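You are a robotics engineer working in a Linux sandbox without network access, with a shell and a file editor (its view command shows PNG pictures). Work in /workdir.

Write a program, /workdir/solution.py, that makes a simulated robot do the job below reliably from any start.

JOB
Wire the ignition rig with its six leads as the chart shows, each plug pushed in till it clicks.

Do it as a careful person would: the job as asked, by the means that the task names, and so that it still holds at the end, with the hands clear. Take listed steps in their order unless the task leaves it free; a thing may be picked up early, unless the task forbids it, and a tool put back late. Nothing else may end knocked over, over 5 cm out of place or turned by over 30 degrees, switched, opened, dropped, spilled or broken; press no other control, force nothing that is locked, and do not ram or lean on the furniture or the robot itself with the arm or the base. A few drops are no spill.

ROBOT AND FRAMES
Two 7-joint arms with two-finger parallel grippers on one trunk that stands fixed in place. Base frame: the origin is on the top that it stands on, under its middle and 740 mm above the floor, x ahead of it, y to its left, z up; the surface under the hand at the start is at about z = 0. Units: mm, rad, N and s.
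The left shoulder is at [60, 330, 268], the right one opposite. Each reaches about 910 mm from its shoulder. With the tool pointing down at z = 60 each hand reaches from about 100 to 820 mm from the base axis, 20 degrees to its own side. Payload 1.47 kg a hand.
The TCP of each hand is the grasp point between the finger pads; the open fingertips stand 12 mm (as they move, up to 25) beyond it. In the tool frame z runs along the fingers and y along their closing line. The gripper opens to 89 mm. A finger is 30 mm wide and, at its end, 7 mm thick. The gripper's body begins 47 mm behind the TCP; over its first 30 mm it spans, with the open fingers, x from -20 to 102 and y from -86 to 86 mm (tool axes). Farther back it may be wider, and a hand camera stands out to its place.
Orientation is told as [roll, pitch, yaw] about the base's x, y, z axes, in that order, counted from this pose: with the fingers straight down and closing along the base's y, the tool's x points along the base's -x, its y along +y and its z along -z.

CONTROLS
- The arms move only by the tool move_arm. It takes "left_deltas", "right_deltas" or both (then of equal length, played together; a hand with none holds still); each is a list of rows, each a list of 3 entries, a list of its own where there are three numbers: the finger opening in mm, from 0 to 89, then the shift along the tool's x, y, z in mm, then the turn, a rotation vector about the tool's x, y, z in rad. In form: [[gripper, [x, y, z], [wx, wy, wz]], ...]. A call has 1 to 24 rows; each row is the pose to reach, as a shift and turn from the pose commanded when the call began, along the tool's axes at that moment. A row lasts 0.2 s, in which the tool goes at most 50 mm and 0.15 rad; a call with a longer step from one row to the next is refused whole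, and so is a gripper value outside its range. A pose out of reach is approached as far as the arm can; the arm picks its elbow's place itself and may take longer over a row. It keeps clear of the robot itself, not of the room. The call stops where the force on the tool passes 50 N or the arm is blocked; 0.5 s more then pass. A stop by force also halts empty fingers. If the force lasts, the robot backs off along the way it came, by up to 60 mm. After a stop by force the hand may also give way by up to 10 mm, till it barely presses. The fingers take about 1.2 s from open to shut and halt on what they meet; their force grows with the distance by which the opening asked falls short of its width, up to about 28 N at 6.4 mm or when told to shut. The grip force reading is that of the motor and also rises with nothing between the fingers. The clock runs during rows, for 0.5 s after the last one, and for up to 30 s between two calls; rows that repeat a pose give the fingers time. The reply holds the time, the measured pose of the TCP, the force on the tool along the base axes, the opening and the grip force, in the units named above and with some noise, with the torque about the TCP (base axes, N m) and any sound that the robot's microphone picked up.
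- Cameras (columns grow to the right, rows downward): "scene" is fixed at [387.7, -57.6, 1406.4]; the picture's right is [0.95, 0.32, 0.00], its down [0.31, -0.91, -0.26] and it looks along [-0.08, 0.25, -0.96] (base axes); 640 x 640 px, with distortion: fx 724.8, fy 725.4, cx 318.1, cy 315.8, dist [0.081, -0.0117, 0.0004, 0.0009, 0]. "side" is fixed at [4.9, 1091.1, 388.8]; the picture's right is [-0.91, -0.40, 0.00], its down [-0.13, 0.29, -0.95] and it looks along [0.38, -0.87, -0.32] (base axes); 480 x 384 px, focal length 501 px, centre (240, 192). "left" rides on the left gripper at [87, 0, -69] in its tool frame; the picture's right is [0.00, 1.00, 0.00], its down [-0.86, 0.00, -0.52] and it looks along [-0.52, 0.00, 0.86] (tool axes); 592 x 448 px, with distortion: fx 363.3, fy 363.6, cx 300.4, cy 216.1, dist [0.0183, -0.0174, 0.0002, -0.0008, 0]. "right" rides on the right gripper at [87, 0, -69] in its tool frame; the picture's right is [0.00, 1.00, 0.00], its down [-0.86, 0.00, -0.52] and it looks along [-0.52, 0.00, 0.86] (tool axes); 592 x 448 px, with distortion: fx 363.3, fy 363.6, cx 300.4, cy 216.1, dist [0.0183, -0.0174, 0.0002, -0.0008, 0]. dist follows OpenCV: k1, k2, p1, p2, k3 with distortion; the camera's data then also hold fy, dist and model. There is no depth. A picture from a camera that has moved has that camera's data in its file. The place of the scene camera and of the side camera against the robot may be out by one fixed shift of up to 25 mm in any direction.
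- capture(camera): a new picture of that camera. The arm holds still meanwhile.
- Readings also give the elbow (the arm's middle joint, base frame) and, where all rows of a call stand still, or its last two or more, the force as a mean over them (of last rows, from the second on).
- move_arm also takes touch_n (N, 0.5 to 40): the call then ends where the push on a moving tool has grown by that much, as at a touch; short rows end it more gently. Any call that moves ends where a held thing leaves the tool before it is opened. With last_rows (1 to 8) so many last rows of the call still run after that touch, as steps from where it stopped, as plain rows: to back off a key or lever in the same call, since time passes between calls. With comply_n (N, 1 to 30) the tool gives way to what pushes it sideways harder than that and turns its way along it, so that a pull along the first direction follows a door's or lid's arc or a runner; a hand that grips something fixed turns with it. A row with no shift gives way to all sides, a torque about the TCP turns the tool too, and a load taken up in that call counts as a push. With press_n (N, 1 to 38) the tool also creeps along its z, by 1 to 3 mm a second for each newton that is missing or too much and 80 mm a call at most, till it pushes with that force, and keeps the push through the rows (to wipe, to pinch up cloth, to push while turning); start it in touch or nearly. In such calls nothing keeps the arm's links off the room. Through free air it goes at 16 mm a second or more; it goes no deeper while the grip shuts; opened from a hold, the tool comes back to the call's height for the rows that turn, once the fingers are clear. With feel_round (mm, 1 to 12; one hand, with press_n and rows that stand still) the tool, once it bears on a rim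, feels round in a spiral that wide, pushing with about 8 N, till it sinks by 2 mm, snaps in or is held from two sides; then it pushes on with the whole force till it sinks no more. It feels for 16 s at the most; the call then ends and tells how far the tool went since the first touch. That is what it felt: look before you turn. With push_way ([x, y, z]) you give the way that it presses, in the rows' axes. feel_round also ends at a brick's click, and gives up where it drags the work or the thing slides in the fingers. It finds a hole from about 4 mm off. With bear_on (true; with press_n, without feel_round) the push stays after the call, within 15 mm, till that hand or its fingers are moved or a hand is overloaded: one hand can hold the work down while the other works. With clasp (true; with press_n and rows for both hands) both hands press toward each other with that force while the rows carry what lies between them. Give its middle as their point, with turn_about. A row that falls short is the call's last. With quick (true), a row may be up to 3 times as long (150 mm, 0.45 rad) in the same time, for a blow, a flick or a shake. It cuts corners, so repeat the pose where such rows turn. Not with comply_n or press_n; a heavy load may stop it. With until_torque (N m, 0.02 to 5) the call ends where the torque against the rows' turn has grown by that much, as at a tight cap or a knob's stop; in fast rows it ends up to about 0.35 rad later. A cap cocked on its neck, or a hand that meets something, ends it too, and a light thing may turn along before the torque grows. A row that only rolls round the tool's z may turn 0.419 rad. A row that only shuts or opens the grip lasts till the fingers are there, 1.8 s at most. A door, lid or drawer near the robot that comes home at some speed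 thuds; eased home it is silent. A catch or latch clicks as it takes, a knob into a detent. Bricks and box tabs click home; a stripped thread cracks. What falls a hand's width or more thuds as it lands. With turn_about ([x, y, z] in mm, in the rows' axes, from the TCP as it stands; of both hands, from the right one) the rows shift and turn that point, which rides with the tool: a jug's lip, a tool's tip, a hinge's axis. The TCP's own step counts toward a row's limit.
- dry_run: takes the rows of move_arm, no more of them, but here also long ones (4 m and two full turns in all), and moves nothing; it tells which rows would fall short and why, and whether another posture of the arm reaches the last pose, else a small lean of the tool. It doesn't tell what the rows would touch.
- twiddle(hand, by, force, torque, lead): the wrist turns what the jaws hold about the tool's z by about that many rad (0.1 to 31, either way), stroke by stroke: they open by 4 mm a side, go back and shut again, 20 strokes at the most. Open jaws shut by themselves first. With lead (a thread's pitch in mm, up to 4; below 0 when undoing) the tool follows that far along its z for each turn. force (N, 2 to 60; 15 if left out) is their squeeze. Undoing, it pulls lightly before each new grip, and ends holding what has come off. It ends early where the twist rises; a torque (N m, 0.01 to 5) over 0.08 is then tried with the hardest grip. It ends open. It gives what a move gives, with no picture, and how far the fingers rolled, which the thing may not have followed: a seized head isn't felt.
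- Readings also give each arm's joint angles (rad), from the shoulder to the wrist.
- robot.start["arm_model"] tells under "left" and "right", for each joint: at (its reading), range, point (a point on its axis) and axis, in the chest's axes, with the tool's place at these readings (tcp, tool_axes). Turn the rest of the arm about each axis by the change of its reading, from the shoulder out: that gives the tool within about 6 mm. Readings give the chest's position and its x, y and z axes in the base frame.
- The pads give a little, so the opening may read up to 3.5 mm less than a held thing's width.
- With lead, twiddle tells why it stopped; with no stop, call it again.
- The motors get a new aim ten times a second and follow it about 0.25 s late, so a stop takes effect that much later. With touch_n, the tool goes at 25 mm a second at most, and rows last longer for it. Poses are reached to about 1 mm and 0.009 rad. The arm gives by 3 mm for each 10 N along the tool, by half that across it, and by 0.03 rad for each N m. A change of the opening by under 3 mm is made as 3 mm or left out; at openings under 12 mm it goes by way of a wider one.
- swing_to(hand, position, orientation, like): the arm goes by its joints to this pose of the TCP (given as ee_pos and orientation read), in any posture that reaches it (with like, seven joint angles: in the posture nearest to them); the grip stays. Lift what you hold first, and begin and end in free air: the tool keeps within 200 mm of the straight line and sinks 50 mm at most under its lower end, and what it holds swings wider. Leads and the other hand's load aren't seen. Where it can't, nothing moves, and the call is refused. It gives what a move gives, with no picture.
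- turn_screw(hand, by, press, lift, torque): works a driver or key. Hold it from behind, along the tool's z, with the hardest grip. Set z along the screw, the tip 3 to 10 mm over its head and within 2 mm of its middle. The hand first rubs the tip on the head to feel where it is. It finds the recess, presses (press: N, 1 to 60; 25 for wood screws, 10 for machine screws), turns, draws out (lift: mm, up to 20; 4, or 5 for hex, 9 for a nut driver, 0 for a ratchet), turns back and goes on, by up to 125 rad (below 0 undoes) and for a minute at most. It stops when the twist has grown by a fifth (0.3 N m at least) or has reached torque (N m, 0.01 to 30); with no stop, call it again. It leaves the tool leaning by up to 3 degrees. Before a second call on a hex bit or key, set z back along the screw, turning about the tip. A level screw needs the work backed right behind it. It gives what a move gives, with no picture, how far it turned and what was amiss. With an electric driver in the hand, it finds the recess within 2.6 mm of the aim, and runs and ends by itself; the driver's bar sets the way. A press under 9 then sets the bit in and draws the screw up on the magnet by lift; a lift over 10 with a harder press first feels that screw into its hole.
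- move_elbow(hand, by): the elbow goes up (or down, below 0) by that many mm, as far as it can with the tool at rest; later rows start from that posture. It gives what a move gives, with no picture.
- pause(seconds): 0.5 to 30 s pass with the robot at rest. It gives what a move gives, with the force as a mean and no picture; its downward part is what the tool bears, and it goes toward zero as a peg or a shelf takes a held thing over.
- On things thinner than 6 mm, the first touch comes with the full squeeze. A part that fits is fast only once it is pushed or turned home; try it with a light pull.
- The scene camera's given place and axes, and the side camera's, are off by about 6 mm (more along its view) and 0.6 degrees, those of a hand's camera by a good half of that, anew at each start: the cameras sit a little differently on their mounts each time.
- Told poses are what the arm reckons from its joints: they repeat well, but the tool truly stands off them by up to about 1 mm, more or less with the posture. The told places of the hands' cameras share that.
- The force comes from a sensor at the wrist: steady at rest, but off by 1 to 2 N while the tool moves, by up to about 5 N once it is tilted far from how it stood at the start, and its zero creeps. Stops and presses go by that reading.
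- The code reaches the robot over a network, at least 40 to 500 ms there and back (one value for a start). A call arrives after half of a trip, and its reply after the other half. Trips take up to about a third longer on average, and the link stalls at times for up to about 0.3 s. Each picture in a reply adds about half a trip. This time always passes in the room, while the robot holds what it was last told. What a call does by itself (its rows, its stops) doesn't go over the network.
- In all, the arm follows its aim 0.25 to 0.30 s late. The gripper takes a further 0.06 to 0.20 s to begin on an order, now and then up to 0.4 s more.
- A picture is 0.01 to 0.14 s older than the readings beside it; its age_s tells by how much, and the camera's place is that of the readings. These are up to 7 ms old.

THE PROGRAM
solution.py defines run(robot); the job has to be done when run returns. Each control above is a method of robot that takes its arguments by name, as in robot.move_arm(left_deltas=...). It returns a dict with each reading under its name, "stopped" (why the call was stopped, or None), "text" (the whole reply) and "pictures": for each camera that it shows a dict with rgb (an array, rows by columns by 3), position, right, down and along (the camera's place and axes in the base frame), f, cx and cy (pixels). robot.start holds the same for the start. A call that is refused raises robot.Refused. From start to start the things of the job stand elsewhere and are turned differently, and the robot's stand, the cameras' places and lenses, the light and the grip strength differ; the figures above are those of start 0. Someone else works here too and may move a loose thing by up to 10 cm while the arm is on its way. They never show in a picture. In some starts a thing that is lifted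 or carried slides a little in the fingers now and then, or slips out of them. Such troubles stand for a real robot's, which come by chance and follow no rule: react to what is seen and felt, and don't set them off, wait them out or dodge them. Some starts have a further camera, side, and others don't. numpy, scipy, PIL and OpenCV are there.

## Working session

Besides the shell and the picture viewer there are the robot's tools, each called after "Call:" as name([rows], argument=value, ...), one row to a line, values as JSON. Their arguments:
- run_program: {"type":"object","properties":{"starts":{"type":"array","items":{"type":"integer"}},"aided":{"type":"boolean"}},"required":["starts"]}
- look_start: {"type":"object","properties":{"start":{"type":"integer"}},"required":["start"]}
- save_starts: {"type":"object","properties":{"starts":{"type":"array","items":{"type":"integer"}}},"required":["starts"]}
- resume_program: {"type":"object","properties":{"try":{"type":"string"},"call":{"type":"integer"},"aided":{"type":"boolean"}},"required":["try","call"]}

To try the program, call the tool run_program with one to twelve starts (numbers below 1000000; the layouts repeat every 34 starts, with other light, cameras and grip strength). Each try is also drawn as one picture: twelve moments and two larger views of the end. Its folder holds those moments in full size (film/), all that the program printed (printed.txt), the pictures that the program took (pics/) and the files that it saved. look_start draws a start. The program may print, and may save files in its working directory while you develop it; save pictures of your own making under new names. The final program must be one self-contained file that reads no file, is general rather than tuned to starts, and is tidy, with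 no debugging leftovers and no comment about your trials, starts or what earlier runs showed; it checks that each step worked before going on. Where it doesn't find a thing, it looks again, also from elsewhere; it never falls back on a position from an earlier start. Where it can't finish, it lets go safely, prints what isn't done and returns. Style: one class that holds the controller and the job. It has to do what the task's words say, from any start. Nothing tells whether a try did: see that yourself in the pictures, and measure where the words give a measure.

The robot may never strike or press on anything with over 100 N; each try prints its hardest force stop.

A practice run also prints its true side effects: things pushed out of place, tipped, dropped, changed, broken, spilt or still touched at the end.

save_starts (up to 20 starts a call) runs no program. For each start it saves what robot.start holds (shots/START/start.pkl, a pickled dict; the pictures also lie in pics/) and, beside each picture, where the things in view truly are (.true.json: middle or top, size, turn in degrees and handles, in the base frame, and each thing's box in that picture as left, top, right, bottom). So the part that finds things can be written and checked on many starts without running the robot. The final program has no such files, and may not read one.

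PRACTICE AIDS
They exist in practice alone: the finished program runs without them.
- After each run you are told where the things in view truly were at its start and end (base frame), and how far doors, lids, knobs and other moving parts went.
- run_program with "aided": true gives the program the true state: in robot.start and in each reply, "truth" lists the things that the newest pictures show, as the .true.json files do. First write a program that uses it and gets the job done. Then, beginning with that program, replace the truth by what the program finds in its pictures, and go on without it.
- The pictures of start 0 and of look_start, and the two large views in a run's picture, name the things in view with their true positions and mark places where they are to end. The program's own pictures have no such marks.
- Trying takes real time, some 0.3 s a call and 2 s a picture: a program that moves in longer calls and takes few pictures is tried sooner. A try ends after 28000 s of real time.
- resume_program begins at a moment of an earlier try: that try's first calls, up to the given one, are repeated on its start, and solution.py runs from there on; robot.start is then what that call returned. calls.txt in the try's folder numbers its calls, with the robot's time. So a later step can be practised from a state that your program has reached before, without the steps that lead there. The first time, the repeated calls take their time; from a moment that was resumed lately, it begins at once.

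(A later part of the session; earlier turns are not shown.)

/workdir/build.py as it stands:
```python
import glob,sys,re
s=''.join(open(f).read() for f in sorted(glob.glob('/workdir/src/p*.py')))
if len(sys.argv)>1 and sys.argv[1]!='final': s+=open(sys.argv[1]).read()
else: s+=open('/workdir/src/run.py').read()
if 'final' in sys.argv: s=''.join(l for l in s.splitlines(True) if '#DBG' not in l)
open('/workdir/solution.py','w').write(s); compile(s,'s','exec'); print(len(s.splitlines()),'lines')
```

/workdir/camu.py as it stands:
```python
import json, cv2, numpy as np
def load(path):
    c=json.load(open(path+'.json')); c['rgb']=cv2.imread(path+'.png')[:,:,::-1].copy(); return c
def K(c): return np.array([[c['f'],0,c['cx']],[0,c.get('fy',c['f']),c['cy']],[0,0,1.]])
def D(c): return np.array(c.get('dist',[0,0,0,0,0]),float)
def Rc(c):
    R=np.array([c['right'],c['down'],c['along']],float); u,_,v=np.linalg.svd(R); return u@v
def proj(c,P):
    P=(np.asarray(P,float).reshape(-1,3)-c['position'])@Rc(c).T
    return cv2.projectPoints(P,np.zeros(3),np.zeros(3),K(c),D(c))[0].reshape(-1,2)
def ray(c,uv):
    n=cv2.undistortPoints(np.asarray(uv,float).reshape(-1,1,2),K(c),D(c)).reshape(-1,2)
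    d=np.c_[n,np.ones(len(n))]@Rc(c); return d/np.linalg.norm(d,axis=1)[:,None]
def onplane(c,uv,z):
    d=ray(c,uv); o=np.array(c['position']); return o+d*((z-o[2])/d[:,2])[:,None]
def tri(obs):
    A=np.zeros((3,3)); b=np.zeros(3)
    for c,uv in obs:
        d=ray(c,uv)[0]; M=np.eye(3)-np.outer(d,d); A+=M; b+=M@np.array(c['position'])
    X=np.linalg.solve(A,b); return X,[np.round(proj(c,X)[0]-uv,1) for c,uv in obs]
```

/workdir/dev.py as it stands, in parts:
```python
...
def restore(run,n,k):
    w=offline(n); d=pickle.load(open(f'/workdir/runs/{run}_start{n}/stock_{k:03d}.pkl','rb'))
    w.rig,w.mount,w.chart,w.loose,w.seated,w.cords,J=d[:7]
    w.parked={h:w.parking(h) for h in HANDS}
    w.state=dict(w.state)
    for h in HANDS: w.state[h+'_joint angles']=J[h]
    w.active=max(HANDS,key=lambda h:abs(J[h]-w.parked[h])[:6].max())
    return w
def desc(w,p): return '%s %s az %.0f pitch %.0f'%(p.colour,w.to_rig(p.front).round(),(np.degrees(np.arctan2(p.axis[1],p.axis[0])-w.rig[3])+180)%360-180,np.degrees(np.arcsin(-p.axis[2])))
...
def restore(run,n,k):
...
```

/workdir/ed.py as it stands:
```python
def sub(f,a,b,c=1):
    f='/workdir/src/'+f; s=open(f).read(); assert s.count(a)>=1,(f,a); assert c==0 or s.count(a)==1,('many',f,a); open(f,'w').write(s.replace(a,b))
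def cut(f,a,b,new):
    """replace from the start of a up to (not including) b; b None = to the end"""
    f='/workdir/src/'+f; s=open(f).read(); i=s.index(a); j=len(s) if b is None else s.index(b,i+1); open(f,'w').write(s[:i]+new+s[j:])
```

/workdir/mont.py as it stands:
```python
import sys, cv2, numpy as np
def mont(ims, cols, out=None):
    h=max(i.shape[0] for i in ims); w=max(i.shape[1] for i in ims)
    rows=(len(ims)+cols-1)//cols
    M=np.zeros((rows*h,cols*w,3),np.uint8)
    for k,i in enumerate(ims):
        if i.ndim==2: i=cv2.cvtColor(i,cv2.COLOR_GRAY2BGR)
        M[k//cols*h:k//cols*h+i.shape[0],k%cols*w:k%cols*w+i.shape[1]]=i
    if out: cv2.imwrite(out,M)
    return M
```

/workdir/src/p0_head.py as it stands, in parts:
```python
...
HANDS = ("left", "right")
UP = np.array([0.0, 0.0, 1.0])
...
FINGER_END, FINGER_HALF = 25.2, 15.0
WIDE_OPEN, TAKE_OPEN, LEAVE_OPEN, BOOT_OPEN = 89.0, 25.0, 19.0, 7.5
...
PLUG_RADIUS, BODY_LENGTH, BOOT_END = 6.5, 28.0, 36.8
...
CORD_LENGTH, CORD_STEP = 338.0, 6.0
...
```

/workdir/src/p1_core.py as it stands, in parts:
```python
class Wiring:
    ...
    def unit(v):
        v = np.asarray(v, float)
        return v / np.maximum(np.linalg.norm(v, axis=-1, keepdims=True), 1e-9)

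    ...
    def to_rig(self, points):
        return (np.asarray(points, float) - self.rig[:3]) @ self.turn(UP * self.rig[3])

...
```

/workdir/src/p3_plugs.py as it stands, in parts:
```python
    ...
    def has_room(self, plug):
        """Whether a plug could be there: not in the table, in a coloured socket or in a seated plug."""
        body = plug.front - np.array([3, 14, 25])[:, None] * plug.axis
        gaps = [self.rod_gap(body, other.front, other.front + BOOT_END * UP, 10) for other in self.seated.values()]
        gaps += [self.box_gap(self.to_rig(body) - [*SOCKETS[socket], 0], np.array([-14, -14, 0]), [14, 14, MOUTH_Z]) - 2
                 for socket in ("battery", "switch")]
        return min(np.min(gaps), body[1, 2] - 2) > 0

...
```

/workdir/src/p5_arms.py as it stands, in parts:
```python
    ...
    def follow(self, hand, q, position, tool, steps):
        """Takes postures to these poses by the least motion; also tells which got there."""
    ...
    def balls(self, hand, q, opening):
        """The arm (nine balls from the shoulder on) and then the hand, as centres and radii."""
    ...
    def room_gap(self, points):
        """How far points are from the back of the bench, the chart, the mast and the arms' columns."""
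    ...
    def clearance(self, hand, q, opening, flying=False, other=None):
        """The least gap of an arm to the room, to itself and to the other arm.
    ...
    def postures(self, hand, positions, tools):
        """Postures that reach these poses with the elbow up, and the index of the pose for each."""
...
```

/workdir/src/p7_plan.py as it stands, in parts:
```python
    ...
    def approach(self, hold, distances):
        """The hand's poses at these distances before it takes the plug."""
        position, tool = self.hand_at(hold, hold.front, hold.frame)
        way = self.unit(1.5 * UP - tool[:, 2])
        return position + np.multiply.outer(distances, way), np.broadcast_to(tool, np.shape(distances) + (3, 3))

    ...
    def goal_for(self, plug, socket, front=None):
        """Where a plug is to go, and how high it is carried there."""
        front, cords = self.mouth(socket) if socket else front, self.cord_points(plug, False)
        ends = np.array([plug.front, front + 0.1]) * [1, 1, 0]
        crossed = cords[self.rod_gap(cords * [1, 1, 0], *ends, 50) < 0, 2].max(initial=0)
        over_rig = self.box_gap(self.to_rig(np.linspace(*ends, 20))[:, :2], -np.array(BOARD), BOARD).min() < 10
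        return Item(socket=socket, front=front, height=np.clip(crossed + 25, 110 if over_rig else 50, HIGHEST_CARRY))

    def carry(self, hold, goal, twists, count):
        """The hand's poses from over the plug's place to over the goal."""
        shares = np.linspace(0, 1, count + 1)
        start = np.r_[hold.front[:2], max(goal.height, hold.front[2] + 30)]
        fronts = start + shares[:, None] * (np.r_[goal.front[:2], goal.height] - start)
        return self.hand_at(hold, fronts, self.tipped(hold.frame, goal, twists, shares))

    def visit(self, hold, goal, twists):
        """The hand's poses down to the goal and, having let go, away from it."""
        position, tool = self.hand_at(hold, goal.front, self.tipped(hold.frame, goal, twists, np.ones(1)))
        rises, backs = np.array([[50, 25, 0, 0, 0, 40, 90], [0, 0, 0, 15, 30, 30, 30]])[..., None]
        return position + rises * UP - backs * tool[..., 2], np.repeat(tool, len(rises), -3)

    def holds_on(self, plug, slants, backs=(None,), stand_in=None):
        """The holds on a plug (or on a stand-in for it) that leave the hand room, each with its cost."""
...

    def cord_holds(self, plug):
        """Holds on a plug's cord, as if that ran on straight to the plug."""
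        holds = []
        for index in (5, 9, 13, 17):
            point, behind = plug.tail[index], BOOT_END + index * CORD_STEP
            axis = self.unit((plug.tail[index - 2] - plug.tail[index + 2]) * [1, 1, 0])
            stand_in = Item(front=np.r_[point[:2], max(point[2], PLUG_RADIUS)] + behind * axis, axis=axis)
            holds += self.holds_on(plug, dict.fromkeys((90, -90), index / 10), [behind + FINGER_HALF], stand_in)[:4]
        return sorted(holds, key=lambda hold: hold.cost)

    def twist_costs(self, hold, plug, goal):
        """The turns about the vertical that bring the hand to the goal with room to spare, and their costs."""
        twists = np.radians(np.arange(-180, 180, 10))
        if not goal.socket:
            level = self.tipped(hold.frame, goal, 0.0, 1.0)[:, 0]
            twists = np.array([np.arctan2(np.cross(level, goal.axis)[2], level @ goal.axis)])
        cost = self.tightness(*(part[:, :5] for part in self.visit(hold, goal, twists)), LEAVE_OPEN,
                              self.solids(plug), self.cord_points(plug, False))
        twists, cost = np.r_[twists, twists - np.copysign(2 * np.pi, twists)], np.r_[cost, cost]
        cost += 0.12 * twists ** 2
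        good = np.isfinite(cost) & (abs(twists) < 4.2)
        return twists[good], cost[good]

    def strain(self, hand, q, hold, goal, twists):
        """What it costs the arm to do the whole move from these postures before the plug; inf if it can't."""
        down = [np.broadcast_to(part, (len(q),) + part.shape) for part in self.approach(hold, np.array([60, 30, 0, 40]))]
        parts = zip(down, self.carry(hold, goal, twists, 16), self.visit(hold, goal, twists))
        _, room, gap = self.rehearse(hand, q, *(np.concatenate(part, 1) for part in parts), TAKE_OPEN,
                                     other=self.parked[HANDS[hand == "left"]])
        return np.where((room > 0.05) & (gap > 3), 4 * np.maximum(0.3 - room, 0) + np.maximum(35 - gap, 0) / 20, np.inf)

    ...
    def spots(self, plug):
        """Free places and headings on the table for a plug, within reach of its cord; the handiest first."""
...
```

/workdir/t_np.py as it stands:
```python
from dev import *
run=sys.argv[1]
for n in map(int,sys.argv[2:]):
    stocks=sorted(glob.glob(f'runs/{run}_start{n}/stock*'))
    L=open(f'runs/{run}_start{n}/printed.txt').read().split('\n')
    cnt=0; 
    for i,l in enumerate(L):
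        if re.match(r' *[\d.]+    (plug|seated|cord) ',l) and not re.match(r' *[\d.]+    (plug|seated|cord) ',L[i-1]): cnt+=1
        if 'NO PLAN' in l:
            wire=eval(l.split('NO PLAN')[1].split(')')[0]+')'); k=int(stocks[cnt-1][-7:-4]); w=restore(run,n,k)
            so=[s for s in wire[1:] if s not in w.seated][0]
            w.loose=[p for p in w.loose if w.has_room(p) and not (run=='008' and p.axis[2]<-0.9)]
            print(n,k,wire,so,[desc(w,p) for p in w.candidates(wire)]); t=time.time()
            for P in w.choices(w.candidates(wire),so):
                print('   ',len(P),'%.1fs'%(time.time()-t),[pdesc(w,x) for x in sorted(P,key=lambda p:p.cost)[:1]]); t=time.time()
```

```bash
cd /workdir; cat > t_sp.py <<'E'
from dev import *
run,n,k,i=sys.argv[1],int(sys.argv[2]),int(sys.argv[3]),int(sys.argv[4]); w=restore(run,n,k)
w.loose=[p for p in w.loose if w.has_room(p) and not (run=='008' and p.axis[2]<-0.9)]
p=w.loose[i]; print(desc(w,p)); print(w.to_rig(p.tail[::2]).round().tolist())
H=w.cord_holds(p); print([(round(np.degrees(h.slant)),round(h.back),round(float(h.cost),1)) for h in H])
for s in w.spots(p)[:3]:
    goal=w.goal_for(p,None,s.front+2*UP); goal.axis=s.axis; print(w.to_rig(s.front),s.axis,goal.height)
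    for h in H[:4]:
        tw,c=w.twist_costs(h,p,goal)
        for hand in HANDS:
            st=w.postures(hand,*w.approach(h,np.array([100])))[0]
            cl=w.clearance(hand,st,TAKE_OPEN,other=w.parked[HANDS[hand=='left']]) if len(st) else []
            print('  ',tw,c,hand,len(st),cl,[w.strain(hand,st,h,goal,np.full(len(st),t)) for t in tw if len(st)])
E
python t_sp.py 008 31 145 0; python t_sp.py 008 16 20 2
```

```text
orange [ 208. -217.    7.] az -20 pitch 0
[[172.0, -204.0, 8.0], [161.0, -198.0, 8.0], [150.0, -194.0, 10.0], [139.0, -191.0, 10.0], [127.0, -188.0, 11.0], [116.0, -185.0, 13.0], [104.0, -184.0, 15.0], [92.0, -183.0, 16.0], [80.0, -183.0, 16.0], [68.0, -184.0, 16.0], [56.0, -185.0, 16.0], [44.0, -186.0, 17.0]]
[(90, 82, 0.5), (-90, 82, 0.5)]
[ 120.   -320.      6.63] [ 0.5  -0.87  0.  ] 50.0
   [-0.77] [0.51] left 3 [44.17 44.17 44.17] [array([inf, inf, inf])]
   [-0.77] [0.51] right 5 [44.17 44.17 44.17 44.17 44.17] [array([inf, inf, inf, inf, inf])]
   [-0.77] [0.51] left 3 [44.17 44.17 44.17] [array([inf, inf, inf])]
   [-0.77] [0.51] right 5 [44.17 44.17 44.17 44.17 44.17] [array([inf, inf, inf, inf, inf])]
[  80.   -320.      6.63] [ 0.5  -0.87  0.  ] 50.0
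   [-0.77] [0.51] left 3 [44.17 44.17 44.17] [array([inf, inf, inf])]
   [-0.77] [0.51] right 5 [44.17 44.17 44.17 44.17 44.17] [array([inf, inf, inf, inf, inf])]
   [-0.77] [0.51] left 3 [44.17 44.17 44.17] [array([inf, inf, inf])]
   [-0.77] [0.51] right 5 [44.17 44.17 44.17 44.17 44.17] [array([inf, inf, inf, inf, inf])]
[ 160.   -280.      6.63] [ 0.87 -0.5   0.  ] 50.0
   [-0.24] [0.45] left 3 [44.17 44.17 44.17] [array([inf, inf, inf])]
   [-0.24] [0.45] right 5 [44.17 44.17 44.17 44.17 44.17] [array([inf, inf, inf, inf, inf])]
   [-0.24] [0.45] left 3 [44.17 44.17 44.17] [array([inf, inf, inf])]
   [-0.24] [0.45] right 5 [44.17 44.17 44.17 44.17 44.17] [array([inf, inf, inf, inf, inf])]
orange [ 73. 233.   6.] az 45 pitch 16
[[47.0, 208.0, 17.0], [38.0, 200.0, 19.0], [30.0, 193.0, 22.0], [21.0, 185.0, 25.0], [11.0, 179.0, 29.0], [1.0, 173.0, 32.0], [-10.0, 168.0, 34.0], [-21.0, 165.0, 37.0], [-31.0, 161.0, 42.0], [-41.0, 157.0, 46.0], [-53.0, 153.0, 49.0], [-64.0, 151.0, 49.0]]
[]
[ 80.   320.     6.73] [0. 1. 0.] 50.0
[ 40.   320.     6.73] [-0.5   0.87  0.  ] 50.0
[ 40.   320.     6.73] [0. 1. 0.] 50.0
```

```bash
cd /workdir; cat >> t_sp.py <<'E'
h=H[0]; st=w.postures('left',*w.approach(h,np.array([100])))[0]; tw,c=w.twist_costs(h,p,goal)
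path=[w.approach(h,d) for d in (60,30,0,40)]+list(zip(*w.carry(h,goal,tw[0],16)))+list(zip(*w.visit(h,goal,tw[0])))
q=st[0]
for a,b in path:
    q,ok=w.follow('left',q,a,b,3); c,r=w.balls('left',q,25); g=w.room_gap(c)-r
    print(w.to_rig(a).round(),q,ok,w.clearance('left',q,25,other=w.parked['right']).round(),g[3:].min().round(),g[3:].argmin()+3)
print(w.chart)
E
python t_sp.py 008 31 145 0 | tail -30
```

```text
   [-0.24] [0.45] right 5 [44.17 44.17 44.17 44.17 44.17] [array([inf, inf, inf, inf, inf])]
[ 145. -192.   88.] [ 1.17  0.34 -0.61  2.11  0.28  0.77  0.1 ] True 24.0 24.0 11
[ 145. -192.   58.] [ 1.14  0.41 -0.58  2.13  0.34  0.7   0.06] True 10.0 10.0 11
[ 145. -192.   28.] [ 1.11  0.48 -0.53  2.13  0.4   0.64  0.01] True 2.0 2.0 15
[ 145. -192.   68.] [ 1.16  0.39 -0.59  2.12  0.33  0.72  0.07] True 14.0 14.0 11
[ 145. -192.   68.] [ 1.16  0.39 -0.59  2.12  0.32  0.72  0.07] True 15.0 15.0 11
[ 142. -196.   68.] [ 1.16  0.38 -0.59  2.12  0.32  0.72  0.06] True 18.0 18.0 11
[ 139. -199.   68.] [ 1.17  0.38 -0.59  2.13  0.32  0.72  0.06] True 22.0 22.0 11
[ 136. -202.   68.] [ 1.17  0.38 -0.58  2.13  0.32  0.72  0.05] True 26.0 26.0 11
[ 134. -206.   68.] [ 1.18  0.38 -0.58  2.13  0.31  0.72  0.05] True 30.0 30.0 11
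[ 131. -209.   68.] [ 1.18  0.38 -0.57  2.13  0.31  0.72  0.05] True 34.0 34.0 15
[ 128. -212.   68.] [ 1.19  0.37 -0.57  2.13  0.31  0.72  0.04] True 36.0 36.0 15
[ 126. -216.   68.] [ 1.19  0.37 -0.57  2.13  0.3   0.71  0.04] True 39.0 39.0 15
[ 123. -219.   68.] [ 1.19  0.37 -0.56  2.13  0.3   0.71  0.03] True 42.0 42.0 15
[ 120. -222.   68.] [ 1.2   0.37 -0.56  2.13  0.3   0.71  0.03] True 45.0 45.0 15
[ 118. -226.   68.] [ 1.2   0.37 -0.55  2.13  0.29  0.71  0.02] True 48.0 48.0 15
[ 115. -229.   68.] [ 1.21  0.37 -0.55  2.13  0.29  0.71  0.02] True 51.0 51.0 15
[ 113. -232.   68.] [ 1.21  0.37 -0.54  2.13  0.29  0.71  0.01] True 54.0 54.0 15
[ 110. -236.   68.] [ 1.22  0.37 -0.54  2.13  0.29  0.71  0.01] True 57.0 57.0 15
[ 108. -239.   68.] [ 1.22  0.37 -0.54  2.13  0.29  0.71  0.  ] True 61.0 61.0 15
[ 105. -243.   68.] [ 1.22  0.37 -0.53  2.13  0.28  0.71 -0.  ] True 64.0 64.0 15
[ 103. -246.   68.] [ 1.23  0.37 -0.53  2.13  0.28  0.71 -0.01] True 68.0 68.0 15
[ 103. -246.   76.] [ 1.23  0.35 -0.54  2.12  0.26  0.73  0.  ] True 69.0 71.0 15
[ 103. -246.   51.] [ 1.21  0.41 -0.51  2.13  0.31  0.68 -0.03] True 60.0 60.0 15
[ 103. -246.   26.] [ 1.19  0.46 -0.48  2.13  0.36  0.62 -0.06] True 50.0 50.0 15
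[ 103. -246.   41.] [ 1.21  0.43 -0.5   2.13  0.33  0.65 -0.04] True 56.0 56.0 15
[ 103. -246.   56.] [ 1.22  0.4  -0.52  2.13  0.3   0.69 -0.02] True 62.0 62.0 15
[ 103. -246.   96.] [ 1.26  0.31 -0.56  2.11  0.23  0.78  0.03] True 69.0 81.0 15
[ 103. -246.  146.] [ 1.29  0.22 -0.6   2.07  0.15  0.9   0.08] True 69.0 105.0 15
[152.32  49.72   0.02   0.57]
```

```bash
cd /workdir; cat > /tmp/e3.py <<'E'
from ed import *
cut('p7_plan.py','    def cord_holds(','    def twist_costs','''    def cord_holds(self, plug):
        """Holds on a plug's cord, as if that ran on straight to the plug."""
        holds = []
        for index in (5, 9, 13, 17, 21):
            point, behind = plug.tail[index], BOOT_END + index * CORD_STEP
            axis = self.unit((plug.tail[index - 2] - plug.tail[index + 2]) * [1, 1, 0])
            for rise in (0, 3, 6):
                stand_in = Item(front=np.r_[point[:2], max(point[2] + rise, PLUG_RADIUS)] + behind * axis, axis=axis)
                slants = dict.fromkeys((90, -90), (index + rise) / 10)
                found = self.holds_on(plug, slants, [behind + FINGER_HALF], stand_in)[:4]
                holds += found
                if found:
                    break
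        return sorted(holds, key=lambda hold: hold.cost)

''')
E
python /tmp/e3.py; python t_np.py 008 16 31 | cut -c1-200 | head -20; python build.py
```

```text
16 20 ('orange', 'B', '1') 1 ['orange [ 73. 233.   6.] az 45 pitch 16']
    0 0.0s []
    10 1.2s ['right [ 73. 233.   6.] slant 70 lean 22 back 31 twist -7 to  [ 80. 320.   9.] az 45 pitch -0 cost 3.8']
    5 1.0s ['right [ 73. 233.   6.] slant 90 lean 22 back 82 twist 7 to  [ 80. 320.   9.] az 45 pitch -0 cost 3.9']
16 31 ('orange', 'A', '2') 2 ['orange [ 90. 255.   7.] az 103 pitch 10']
    0 0.0s []
    0 0.0s []
    7 2.5s ['right [ 90. 255.   7.] slant 90 lean -0 back 178 twist 33 to  [  0. 360.   9.] az 135 pitch -0 cost 5.8']
16 42 ('red', 'battery', '3V') 3V []
    0 0.0s []
    0 0.0s []
    0 0.0s []
16 111 ('blue', 'switch', 'SW') SW ['blue [ -82. -258.    7.] az -54 pitch 0']
    0 0.0s []
    7 3.5s ['right [ -82. -258.    7.] slant 90 lean 0 back 33 twist -52 to  [-160. -360.    9.] az -105 pitch -0 cost 5.6']
    82 6.4s ['right [ -82. -258.    7.] slant 90 lean 0 back 130 twist -46 to  [-160. -360.    9.] az -105 pitch -0 cost 7.2']
31 131 ('red', 'battery', '3V') 3V ['red [-98. 231.   6.] az 93 pitch 23']
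    0 0.0s []
    13 5.2s ['left [-98. 231.   6.] slant 70 lean 0 back 22 twist -3 to  [ -0. 400.   9.] az 89 pitch -0 cost 7.2']
    0 1.5s []
1698 lines
```

Call:
run_program(starts=[16,31], aided=true)

```text
start 16: the program ran to its end; ended at 1155 s after 755 calls; force stops 0; side effects: none; picture: runs/009_start16/film.png
truly, at the start (base frame, mm): spark lead middle [162.0, 112.0, 2.0]; orange plug middle [237.0, 34.0, 7.0], turned -23.0 degrees; orange plug middle [261.0, 67.0, 7.0], turned -13.0 degrees; spark lead middle [204.0, 180.0, 2.0]; orange plug middle [282.0, 104.0, 7.0], turned -55.0 degrees; orange plug middle [305.0, 139.0, 7.0], turned -34.0 degrees; spark lead middle [720.0, -372.0, 4.0]; orange plug middle [610.0, -360.0, 7.0], turned -102.0 degrees; orange plug middle [625.0, -320.0, 7.0], turned -107.0 degrees; spark lead middle [749.0, -372.0, 4.0]; orange plug middle [713.0, -269.0, 7.0], turned -83.0 degrees; orange plug middle [754.0, -263.0, 7.0], turned -83.0 degrees; red lead middle [72.0, 95.0, 2.0]; red plug middle [145.0, 12.0, 7.0], turned -121.0 degrees; red plug middle [160.0, 45.0, 7.0], turned 27.0 degrees; blue lead middle [603.0, -526.0, 2.0]
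truly, at the end (base frame, mm): spark lead middle [318.0, -162.0, 77.0]; orange plug middle [388.0, -107.0, 52.0], turned -60.0 degrees; orange plug middle [340.0, -166.0, 52.0], turned -31.0 degrees; spark lead middle [330.0, -91.0, 78.0]; orange plug middle [317.0, -36.0, 52.0], turned 148.0 degrees; orange plug middle [360.0, -186.0, 52.0], turned 138.0 degrees; spark lead middle [435.0, -202.0, 77.0]; orange plug middle [529.0, -248.0, 52.0], turned 79.0 degrees; orange plug middle [377.0, -207.0, 59.0], turned 66.0 degrees; spark lead middle [408.0, -237.0, 63.0]; orange plug middle [459.0, -178.0, 52.0], turned -54.0 degrees; orange plug middle [399.0, -226.0, 52.0], turned 48.0 degrees; red lead middle [264.0, -142.0, 56.0]; red plug middle [320.0, -146.0, 55.0], turned 40.0 degrees; red plug middle [265.0, -77.0, 55.0], turned 30.0 degrees; blue lead middle [420.0, -240.0, 81.0]
 -0.03  0.41]
1100.8    press 1.0 [-1.   0.   5.8]
1101.6    press -0.3 [-1.2 -0.1  7. ]
1102.5    press 4.2 [ 0.  -0.4  9.1]
1103.3    press 3.5 [-0.7 -0.2 11.8]
1104.1    press 2.9 [-1.6 -0.4 14.7]
1104.9    heard snap
1104.9    press -0.1 [-0.1  0.3  9.4]
1105.8 RESULT SW True 12.8
1112.8 look right [ -93. -175.   19.] cost 0.3
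1119.8    seated 4 [-0.43 -0.   -0.43] 0.81 3
1119.8    seated D [-0.12  0.44 -0.26] 0.90 3
1119.8    seated switch [-0.59 -0.16 -0.12] 0.00 0
1119.8    seated SW [-0.33  0.55  0.15] 0.87 3
1119.8    cord [array([-57.,  42.,  41.]), array([19., 50., 41.])] score 0.69 top 114
1119.8 look right [-20. 110.  55.] cost 0.9
1126.8    swing right [ 2.31 -0.88 -1.12  2.07 -0.63  1.74 -2.52] off [-0.02  0.04 -0.01  0.    0.03 -0.02 -0.03] 
1130.0 look right [ -20. -110.   55.] cost 1.6
1134.2    swing right [-0.56  0.04 -0.17  2.33  0.89  1.51 -2.85] off [ 0.1   0.01 -0.11 -0.    0.01  0.01 -0.01] 
1137.3    inspect B [ 0.86  0.36 -0.57] 0.78 3
1137.3    inspect 1 [ 0.83  0.23 -1.13] 0.75 3
1137.3    inspect A [ 0.51  0.74 -0.57] 0.82 3
1137.3    inspect 2 [ 0.59  0.   -0.28] 0.60 3
1137.3    inspect battery [-0.16  1.46 -0.35] 0.72 2
1137.3    inspect 3V [0.39 0.31 0.21] 0.87 3
1137.3    inspect C [ 0.76  0.04 -0.57] 0.90 3
1137.3    inspect 4 [-0.26  0.12 -0.32] 0.91 3
1137.3    inspect D [-0.01  0.36 -0.41] 0.87 3
1137.3    inspect switch [-0.39 -0.34 -0.59] 0.83 2
1137.3    inspect SW [-0.35 -0.02  0.57] 0.93 3
1137.3 NO PLAN ('orange', 'D', '3') 1
1137.3 look right [-20. 110.  55.] cost 1.0
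1142.1    swing right [ 2.31 -0.88 -1.12  2.07 -0.63  1.74 -2.52] off [-0.03  0.04 -0.    0.    0.03 -0.02 -0.03] 
1145.2 look right [ -20. -110.   55.] cost 1.6
1149.5    swing right [-0.56  0.04 -0.17  2.33  0.89  1.51 -2.85] off [ 0.14  0.01 -0.15 -0.    0.    0.01 -0.01] 
1152.6    inspect B [ 1.18  0.29 -1.72] 0.77 3
1152.6    inspect 1 [ 1.18  0.18 -2.23] 0.75 3
1152.6    inspect A [ 1.03  1.34 -2.47] 0.80 3
1152.6    inspect 2 [ 0.65 -0.34 -1.03] 0.62 3
1152.6    inspect battery [-0.15  1.3  -0.23] 0.58 2
1152.6    inspect 3V [ 0.73  0.28 -1.04] 0.87 3
1152.6    inspect C [ 1.57 -0.06 -1.67] 0.90 3
1152.6    inspect 4 [-0.04  0.12  0.37] 0.89 3
1152.6    inspect D [-0.1   0.23  0.5 ] 0.87 3
1152.6    inspect switch [-0.55 -0.42  0.41] 0.78 2
1152.6    inspect SW [-0.03  0.04  0.91] 0.93 3
1155.2    swing right [-0.95 -0.95  0.    2.15  0.    1.95 -1.5 ] off [ 0.04 -0.01 -0.02  0.   -0.01 -0.    0.03] 
Not done: the orange lead from D to 3.

start 31: the program ran to its end; ended at 1380 s after 823 calls; force stops 0; side effects: none; picture: runs/009_start31/film.png
truly, at the start (base frame, mm): spark lead middle [347.0, 628.0, 2.0]; orange plug middle [329.0, 520.0, 7.0], turned -110.0 degrees; orange plug middle [371.0, 521.0, 7.0], turned -89.0 degrees; spark lead middle [412.0, 619.0, 2.0]; orange plug middle [405.0, 510.0, 7.0], turned -104.0 degrees; orange plug middle [447.0, 515.0, 7.0], turned -84.0 degrees; spark lead middle [265.0, -119.0, 2.0]; orange plug middle [294.0, -14.0, 7.0], turned -125.0 degrees; orange plug middle [332.0, -33.0, 7.0], turned -119.0 degrees; spark lead middle [475.0, -69.0, 2.0]; orange plug middle [519.0, 31.0, 7.0], turned -150.0 degrees; orange plug middle [553.0, 7.0, 7.0], turned -122.0 degrees; red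 lead middle [211.0, 615.0, 2.0]; red plug middle [189.0, 511.0, 7.0], turned -136.0 degrees; red plug middle [231.0, 510.0, 7.0], turned -94.0 degrees; blue lead middle [195.0, -132.0, 3.0]
truly, at the end (base frame, mm): spark lead middle [329.0, 345.0, 64.0]; orange plug middle [273.0, 292.0, 52.0], turned 73.0 degrees; orange plug middle [349.0, 300.0, 52.0], turned -88.0 degrees; spark lead middle [272.0, 359.0, 87.0]; orange plug middle [349.0, 400.0, 55.0], turned -69.0 degrees; orange plug middle [273.0, 264.0, 53.0], turned -9.0 degrees; spark lead middle [261.0, 226.0, 75.0]; orange plug middle [273.0, 208.0, 52.0], turned -124.0 degrees; orange plug middle [349.0, 200.0, 55.0], turned -109.0 degrees; spark lead middle [282.0, 155.0, 57.0]; orange plug middle [273.0, 236.0, 52.0], turned -89.0 degrees; orange plug middle [349.0, 100.0, 52.0], turned -76.0 degrees; red lead middle [254.0, 377.0, 75.0]; red plug middle [273.0, 320.0, 55.0], turned -129.0 degrees; red plug middle [282.0, 408.0, 55.0], turned 69.0 degrees; blue lead middle [243.0, 145.0, 54.0]
102
1302.0 plan left blue [-176. -274.    7.] to SW slant 55 lean 0 twist 10 back 28 height 127 cost 1.6 (hold 1.3)
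1311.1    seen 45 [-0.46  0.    0.35] [0.   0.16] support 0.88 2 pic 170
1313.4    seen 14 [0.01 0.   0.04] [-0.    0.03] support 0.90 3 pic 171
1316.8    at plug [-0.17 -0.27 -0.05] [ 0.8 -0.5 -0.4]
1318.4    width 12.9 28.1
1326.5    in hand [-0.31 -0.07  0.39] [-1.22  0.59] support 0.56 12.9 pic 172 ('truth', array([ 88.81, -14.94,  22.25]), 1, 0)
1328.8    in hand [-0.07 -0.28  0.37] [-1.97  0.34] support 0.53 12.9 pic 173 ('truth', array([ 56.96, -15.73,  22.34]), 1, 0)
1331.5    in hand [ 0.05 -0.63  0.85] [-0.89  0.08] support 0.40 12.9 pic 174 ('truth', array([ 19.71, -15.43,  22.74]), 1, 0)
1331.5    socket [-0.41  0.18  0.01] 5 marks, off [0.3 0.2 0.1 0.5 0.4]
1335.6    stop: ['stopped in row 10 (left hand): the force on the tool changed by as much as was asked; the '] [ 0.6  0.6 -0.9]
1335.6    probe (0, 0) depth 3.3 [ 1.3   0.29 -0.41]
1336.5    press 4.7 [-0.1  0.6  3.6]
1337.5    press 4.6 [ 0.1 -0.3  5.7]
1338.5    press 3.4 [0.7 0.2 7.9]
1339.4    press 3.1 [-0.3  0.5 11.3]
1340.3    press 2.2 [-0.3  0.8 13.9]
1341.3    heard snap
1341.3    press -1.0 [0.3 0.5 8.4]
1342.3 RESULT SW True 12.9
1348.8 look left [-127. -179.   20.] cost 0.7
1358.7    seated 1 [ 0.69  1.12 -2.87] 0.60 3
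1358.7    seated 2 [-0.13 -0.11  0.68] 0.76 3
1358.7    seated 4 [ 0.05 -0.23 -0.73] 0.65 3
1358.7    seated 3 [-0.15 -0.42 -0.7 ] 0.58 3
1358.7    seated SW [-0.09 -0.94  3.1 ] 0.71 3
1358.7    cord [array([-57.,  14.,  41.]), array([ 19., 150.,  41.])] score 0.43 top 97
1358.7 look left [-20. 110.  55.] cost 1.4
1365.1    swing left [ 0.81 -0.64 -0.94  2.17 -0.16  1.68 -2.24] off [-0.01  0.01  0.01  0.    0.01 -0.   -0.01] 
1369.6 look left [ -20. -110.   55.] cost 1.2
1376.7    inspect B [-0.15 -0.02  0.65] 0.97 3
1376.7    inspect 1 [-0.46 -0.39  0.13] 0.85 3
1376.7    inspect A [-0.6  -0.27  2.86] 0.91 3
1376.7    inspect 2 [-0.54 -0.17  1.3 ] 0.85 3
1376.7    inspect battery [-1.3  -0.69  1.27] 0.00 0
1376.7    inspect 3V [-0.53 -0.32  0.55] 0.88 3
1376.7    inspect C [-0.25 -0.71  2.68] 0.90 3
1376.7    inspect 4 [-0.13 -0.41 -0.42] 0.89 3
1376.7    inspect D [-0.22 -0.32 -0.35] 0.81 3
1376.7    inspect 3 [-0.55 -0.42 -0.28] 0.89 3
1376.7    inspect switch [-0.11 -0.71  0.01] 0.00 0
1376.7    inspect SW [-0.75 -0.94  2.77] 0.65 3
1379.6    swing left [ 1.9  -0.95  0.    2.15  0.    1.95 -1.5 ] off [-0.03 -0.    0.01  0.    0.01  0.   -0.02]
```

```bash
cd /workdir; grep -E "RESULT|NO PLAN|plan |Not done|no route|refused|dry|SLID|pop|shoulder" runs/009_start*/printed.txt | cut -c10-220 | sed 's/printed.txt//'
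```

```text
start16/:  23.1 plan right orange [ 13. 245.   7.] to B slant -65 lean 0 twist -20 back 30 height 110 cost 2.1 (hold 1.8)
start16/:  64.8 RESULT B True 12.8
start16/:  78.9 plan right orange [ 72. 235.   6.] to 1 slant 45 lean 0 twist -110 back 24 height 110 cost 1.9 (hold 1.4)
start16/: 105.7 plan right orange [ 72. 235.   6.] to [ 40. 320.   9.] slant -70 lean -0 twist 29 back 22 height 50 cost 3.5 (hold 0.7)
start16/: 136.3 RESULT None True 13.2
start16/: 152.3 plan right orange [ 41. 319.   7.] to 1 slant 45 lean -0 twist -140 back 24 height 110 cost 1.6 (hold 0.8)
start16/: 203.3    shoulder width 7.9 [ 0.2 -0.2 -0.3]
start16/: 206.7    shoulder at 1.5 7.9 [-0.4 -0.1  4.7]
start16/: 214.2    shoulder end 0.1 8.4 [-5.  -2.6 38.6]
start16/: 215.3 RESULT 1 False 7.9
start16/: 228.2 plan right orange [-57.  42.  43.] to 1 slant 35 lean -1 twist 0 back 22 height 110 cost 0.7 (hold 0.7)
start16/: 267.7 RESULT 1 True 13.2
start16/: 281.7 plan right orange [ 95. 263.   7.] to A slant -65 lean 0 twist -180 back 30 height 110 cost 3.8 (hold 1.8)
start16/: 337.3 RESULT A True 13.2
start16/: 350.9 plan right orange [138. 248.   7.] to [120. 360.   9.] slant 70 lean 0 twist 6 back 31 height 50 cost 4.0 (hold 0.7)
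start16/: 381.1 RESULT None True 12.8
start16/: 395.3 plan right orange [116. 359.   7.] to 2 slant 35 lean 0 twist -120 back 22 height 143 cost 1.4 (hold 0.5)
start16/: 437.3 RESULT 2 True 12.8
start16/: 451.6 plan right red [-34. 306.   7.] to [160. 360.   9.] slant -70 lean -0 twist 73 back 31 height 50 cost 4.5 (hold 0.7)
start16/: 486.5 RESULT None True 12.8
start16/: 502.8 plan right red [160. 359.   8.] to battery slant 35 lean 0 twist 10 back 22 height 110 cost 1.4 (hold 0.5)
start16/: 542.4 RESULT battery True 13.2
start16/: 558.8 plan right red [-91. 274.   7.] to [ 40. 360.   9.] slant 90 lean 0 twist 2 back 33 height 50 cost 3.9 (hold 0.5)
start16/: 585.9 RESULT None True 12.8
start16/: 600.6 plan right red [ 41. 347.   7.] to 3V slant 45 lean 0 twist 40 back 24 height 138 cost 1.8 (hold 0.8)
start16/: 639.3 RESULT 3V True 12.8
start16/: 663.6 plan right orange [ 141. -285.    7.] to C slant 45 lean 0 twist 30 back 24 height 110 cost 1.3 (hold 0.8)
start16/: 706.0 RESULT C True 12.8
start16/: 722.4 plan right orange [ 167. -270.    7.] to 4 slant 55 lean 0 twist -90 back 28 height 110 cost 2.3 (hold 1.3)
start16/: 767.1 RESULT 4 True 13.2
start16/: 781.8 plan right orange [  -8. -271.    7.] to D slant -65 lean 0 twist 110 back 30 height 110 cost 2.3 (hold 1.8)
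start16/: 822.8 RESULT D True 13.2
start16/: 837.2 plan right orange [  32. -244.    8.] to 3 slant 35 lean 20 twist 90 back 22 height 123 cost 1.7 (hold 0.3)
start16/: 865.8    SLID
start16/: 912.8    shoulder width 8.4 [-0.3  0.1  0.2]
start16/: 916.2    shoulder at -0.5 8.4 [0.1 0.1 0.5]
start16/: 919.5    shoulder end -6.0 8.4 [-0.3 -0.2  0.3]
start16/: 920.5 RESULT 3 False 8.4
start16/:1004.5 NO PLAN ('orange', 'D', '3') 1
start16/:1004.5 plan right blue [-165. -284.    7.] to switch slant 45 lean 0 twist -160 back 24 height 110 cost 1.9 (hold 0.8)
start16/:1051.6 RESULT switch True 13.2
start16/:1065.1 plan right blue [-109. -266.    7.] to SW slant -65 lean 0 twist -70 back 30 height 110 cost 2.6 (hold 2.1)
start16/:1105.8 RESULT SW True 12.8
start16/:1137.3 NO PLAN ('orange', 'D', '3') 1
start16/:Not done: the orange lead from D to 3.
start31/:  24.7 plan left orange [ 42. 260.   7.] to B slant 35 lean 0 twist 0 back 22 height 110 cost 0.8 (hold 0.6)
start31/:  71.5 RESULT B True 13.1
start31/:  87.0 plan left orange [-18. 239.   7.] to 1 slant 35 lean 0 twist -60 back 22 height 110 cost 0.8 (hold 0.4)
start31/: 137.4 RESULT 1 True 13.1
start31/: 151.7 plan left orange [ 77. 249.   7.] to A slant 35 lean -0 twist 10 back 22 height 110 cost 0.5 (hold 0.5)
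start31/: 208.7    shoulder width 8.1 [0.3 0.  0. ]
start31/: 212.3    shoulder at 1.9 8.5 [-0.6  0.1  3.6]
start31/: 217.7    shoulder end 0.5 7.6 [-3.5  0.1 23.1]
start31/: 219.0 RESULT A True 7.1
start31/: 232.9 plan left orange [125. 247.   7.] to 2 slant 45 lean 0 twist -50 back 24 height 110 cost 1.4 (hold 0.9)
start31/: 277.4 RESULT 2 True 13.1
start31/: 293.4 plan left red [-99. 247.   7.] to battery slant 35 lean 0 twist 160 back 22 height 170 cost 1.8 (hold 0.5)
start31/: 342.3 RESULT battery True 13.1
start31/: 360.0 plan left red [-152.  217.    7.] to [ -0. 400.   9.] slant 90 lean -0 twist -31 back 33 height 50 cost 4.9 (hold 0.4)
start31/: 396.0 RESULT None True 13.1
start31/: 412.4 plan left red [  3. 392.   7.] to 3V slant 35 lean 0 twist -80 back 22 height 129 cost 2.0 (hold 0.5)
start31/: 452.4 RESULT 3V True 13.1
start31/: 480.8 plan left orange [   6. -273.    7.] to C slant 45 lean 0 twist 20 back 24 height 110 cost 1.1 (hold 0.8)
start31/: 525.8 RESULT C True 12.9
start31/: 540.7 plan left orange [ -42. -202.   24.] to [  80. -320.    9.] slant 70 lean 0 twist -108 back 22 height 110 cost 5.1 (hold 1.2)
start31/: 560.4 plan right orange [ -42. -202.   24.] to [-200. -360.    9.] slant 70 lean 0 twist 102 back 22 height 110 cost 5.9 (hold 1.2)
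start31/: 600.5 RESULT None False 13.1
start31/: 628.2 plan right orange [ -42. -229.   14.] to [ -80. -320.    9.] slant -70 lean 0 twist 19 back 14 height 50 cost 5.7 (hold 3.2)
start31/: 657.2 RESULT None True 13.1
start31/: 673.8 plan right orange [ -84. -306.    7.] to 4 slant 35 lean 0 twist 30 back 22 height 110 cost 0.3 (hold 0.0)
start31/: 726.0 RESULT 4 True 13.1
start31/: 740.8 plan right orange [ 230. -234.    7.] to D slant 35 lean 0 twist 50 back 22 height 110 cost 0.7 (hold 0.5)
start31/: 805.1 RESULT D True 12.9
start31/: 821.6 plan right orange [ 182. -204.    7.] to [ 160. -320.    9.] slant 70 lean 0 twist -35 back 31 height 50 cost 3.9 (hold 0.7)
start31/: 855.7 RESULT None True 13.1
start31/: 871.2 plan right orange [ 160. -321.    7.] to 3 slant 35 lean 0 twist 30 back 22 height 128 cost 2.5 (hold 1.7)
start31/: 922.4 RESULT 3 True 13.1
start31/: 938.1 plan right blue [-133. -261.    7.] to switch slant 35 lean -0 twist -100 back 22 height 110 cost 2.0 (hold 0.5)
start31/: 996.6    shoulder width 8.1 [0.  0.  0.8]
start31/: 999.2    shoulder at 5.8 8.1 [-0.4  0.1  0.3]
start31/:1006.8    shoulder end -6.1 8.1 [0.2 0.1 0. ]
start31/:1009.1 RESULT switch False 8.1
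start31/:1028.5 plan left blue [ -22. -224.    7.] to switch slant 35 lean 0 twist -20 back 22 height 110 cost 1.1 (hold 0.5)
start31/:1057.3    SLID
start31/:1113.3 RESULT switch False 14.0
start31/:1141.5 plan left blue [ -27. -226.    7.] to switch slant 35 lean -0 twist -40 back 22 height 110 cost 0.7 (hold 0.5)
start31/:1167.9    SLID
start31/:1211.2    shoulder width 14.0 [ 0.3 -0.3  0.2]
start31/:1213.7    shoulder at -0.3 14.0 [0.1 0.  0. ]
start31/:1217.6    shoulder end -5.8 14.0 [-0.1 -0.1  0.4]
start31/:1218.9 RESULT switch False 14.0
start31/:1246.3 plan left blue [ -23. -223.    7.] to switch slant 45 lean 0 twist -90 back 24 height 110 cost 1.4 (hold 1.0)
start31/:1286.6 RESULT switch True 12.9
start31/:1302.0 plan left blue [-176. -274.    7.] to SW slant 55 lean 0 twist 10 back 28 height 127 cost 1.6 (hold 1.3)
start31/:1342.3 RESULT SW True 12.9
```

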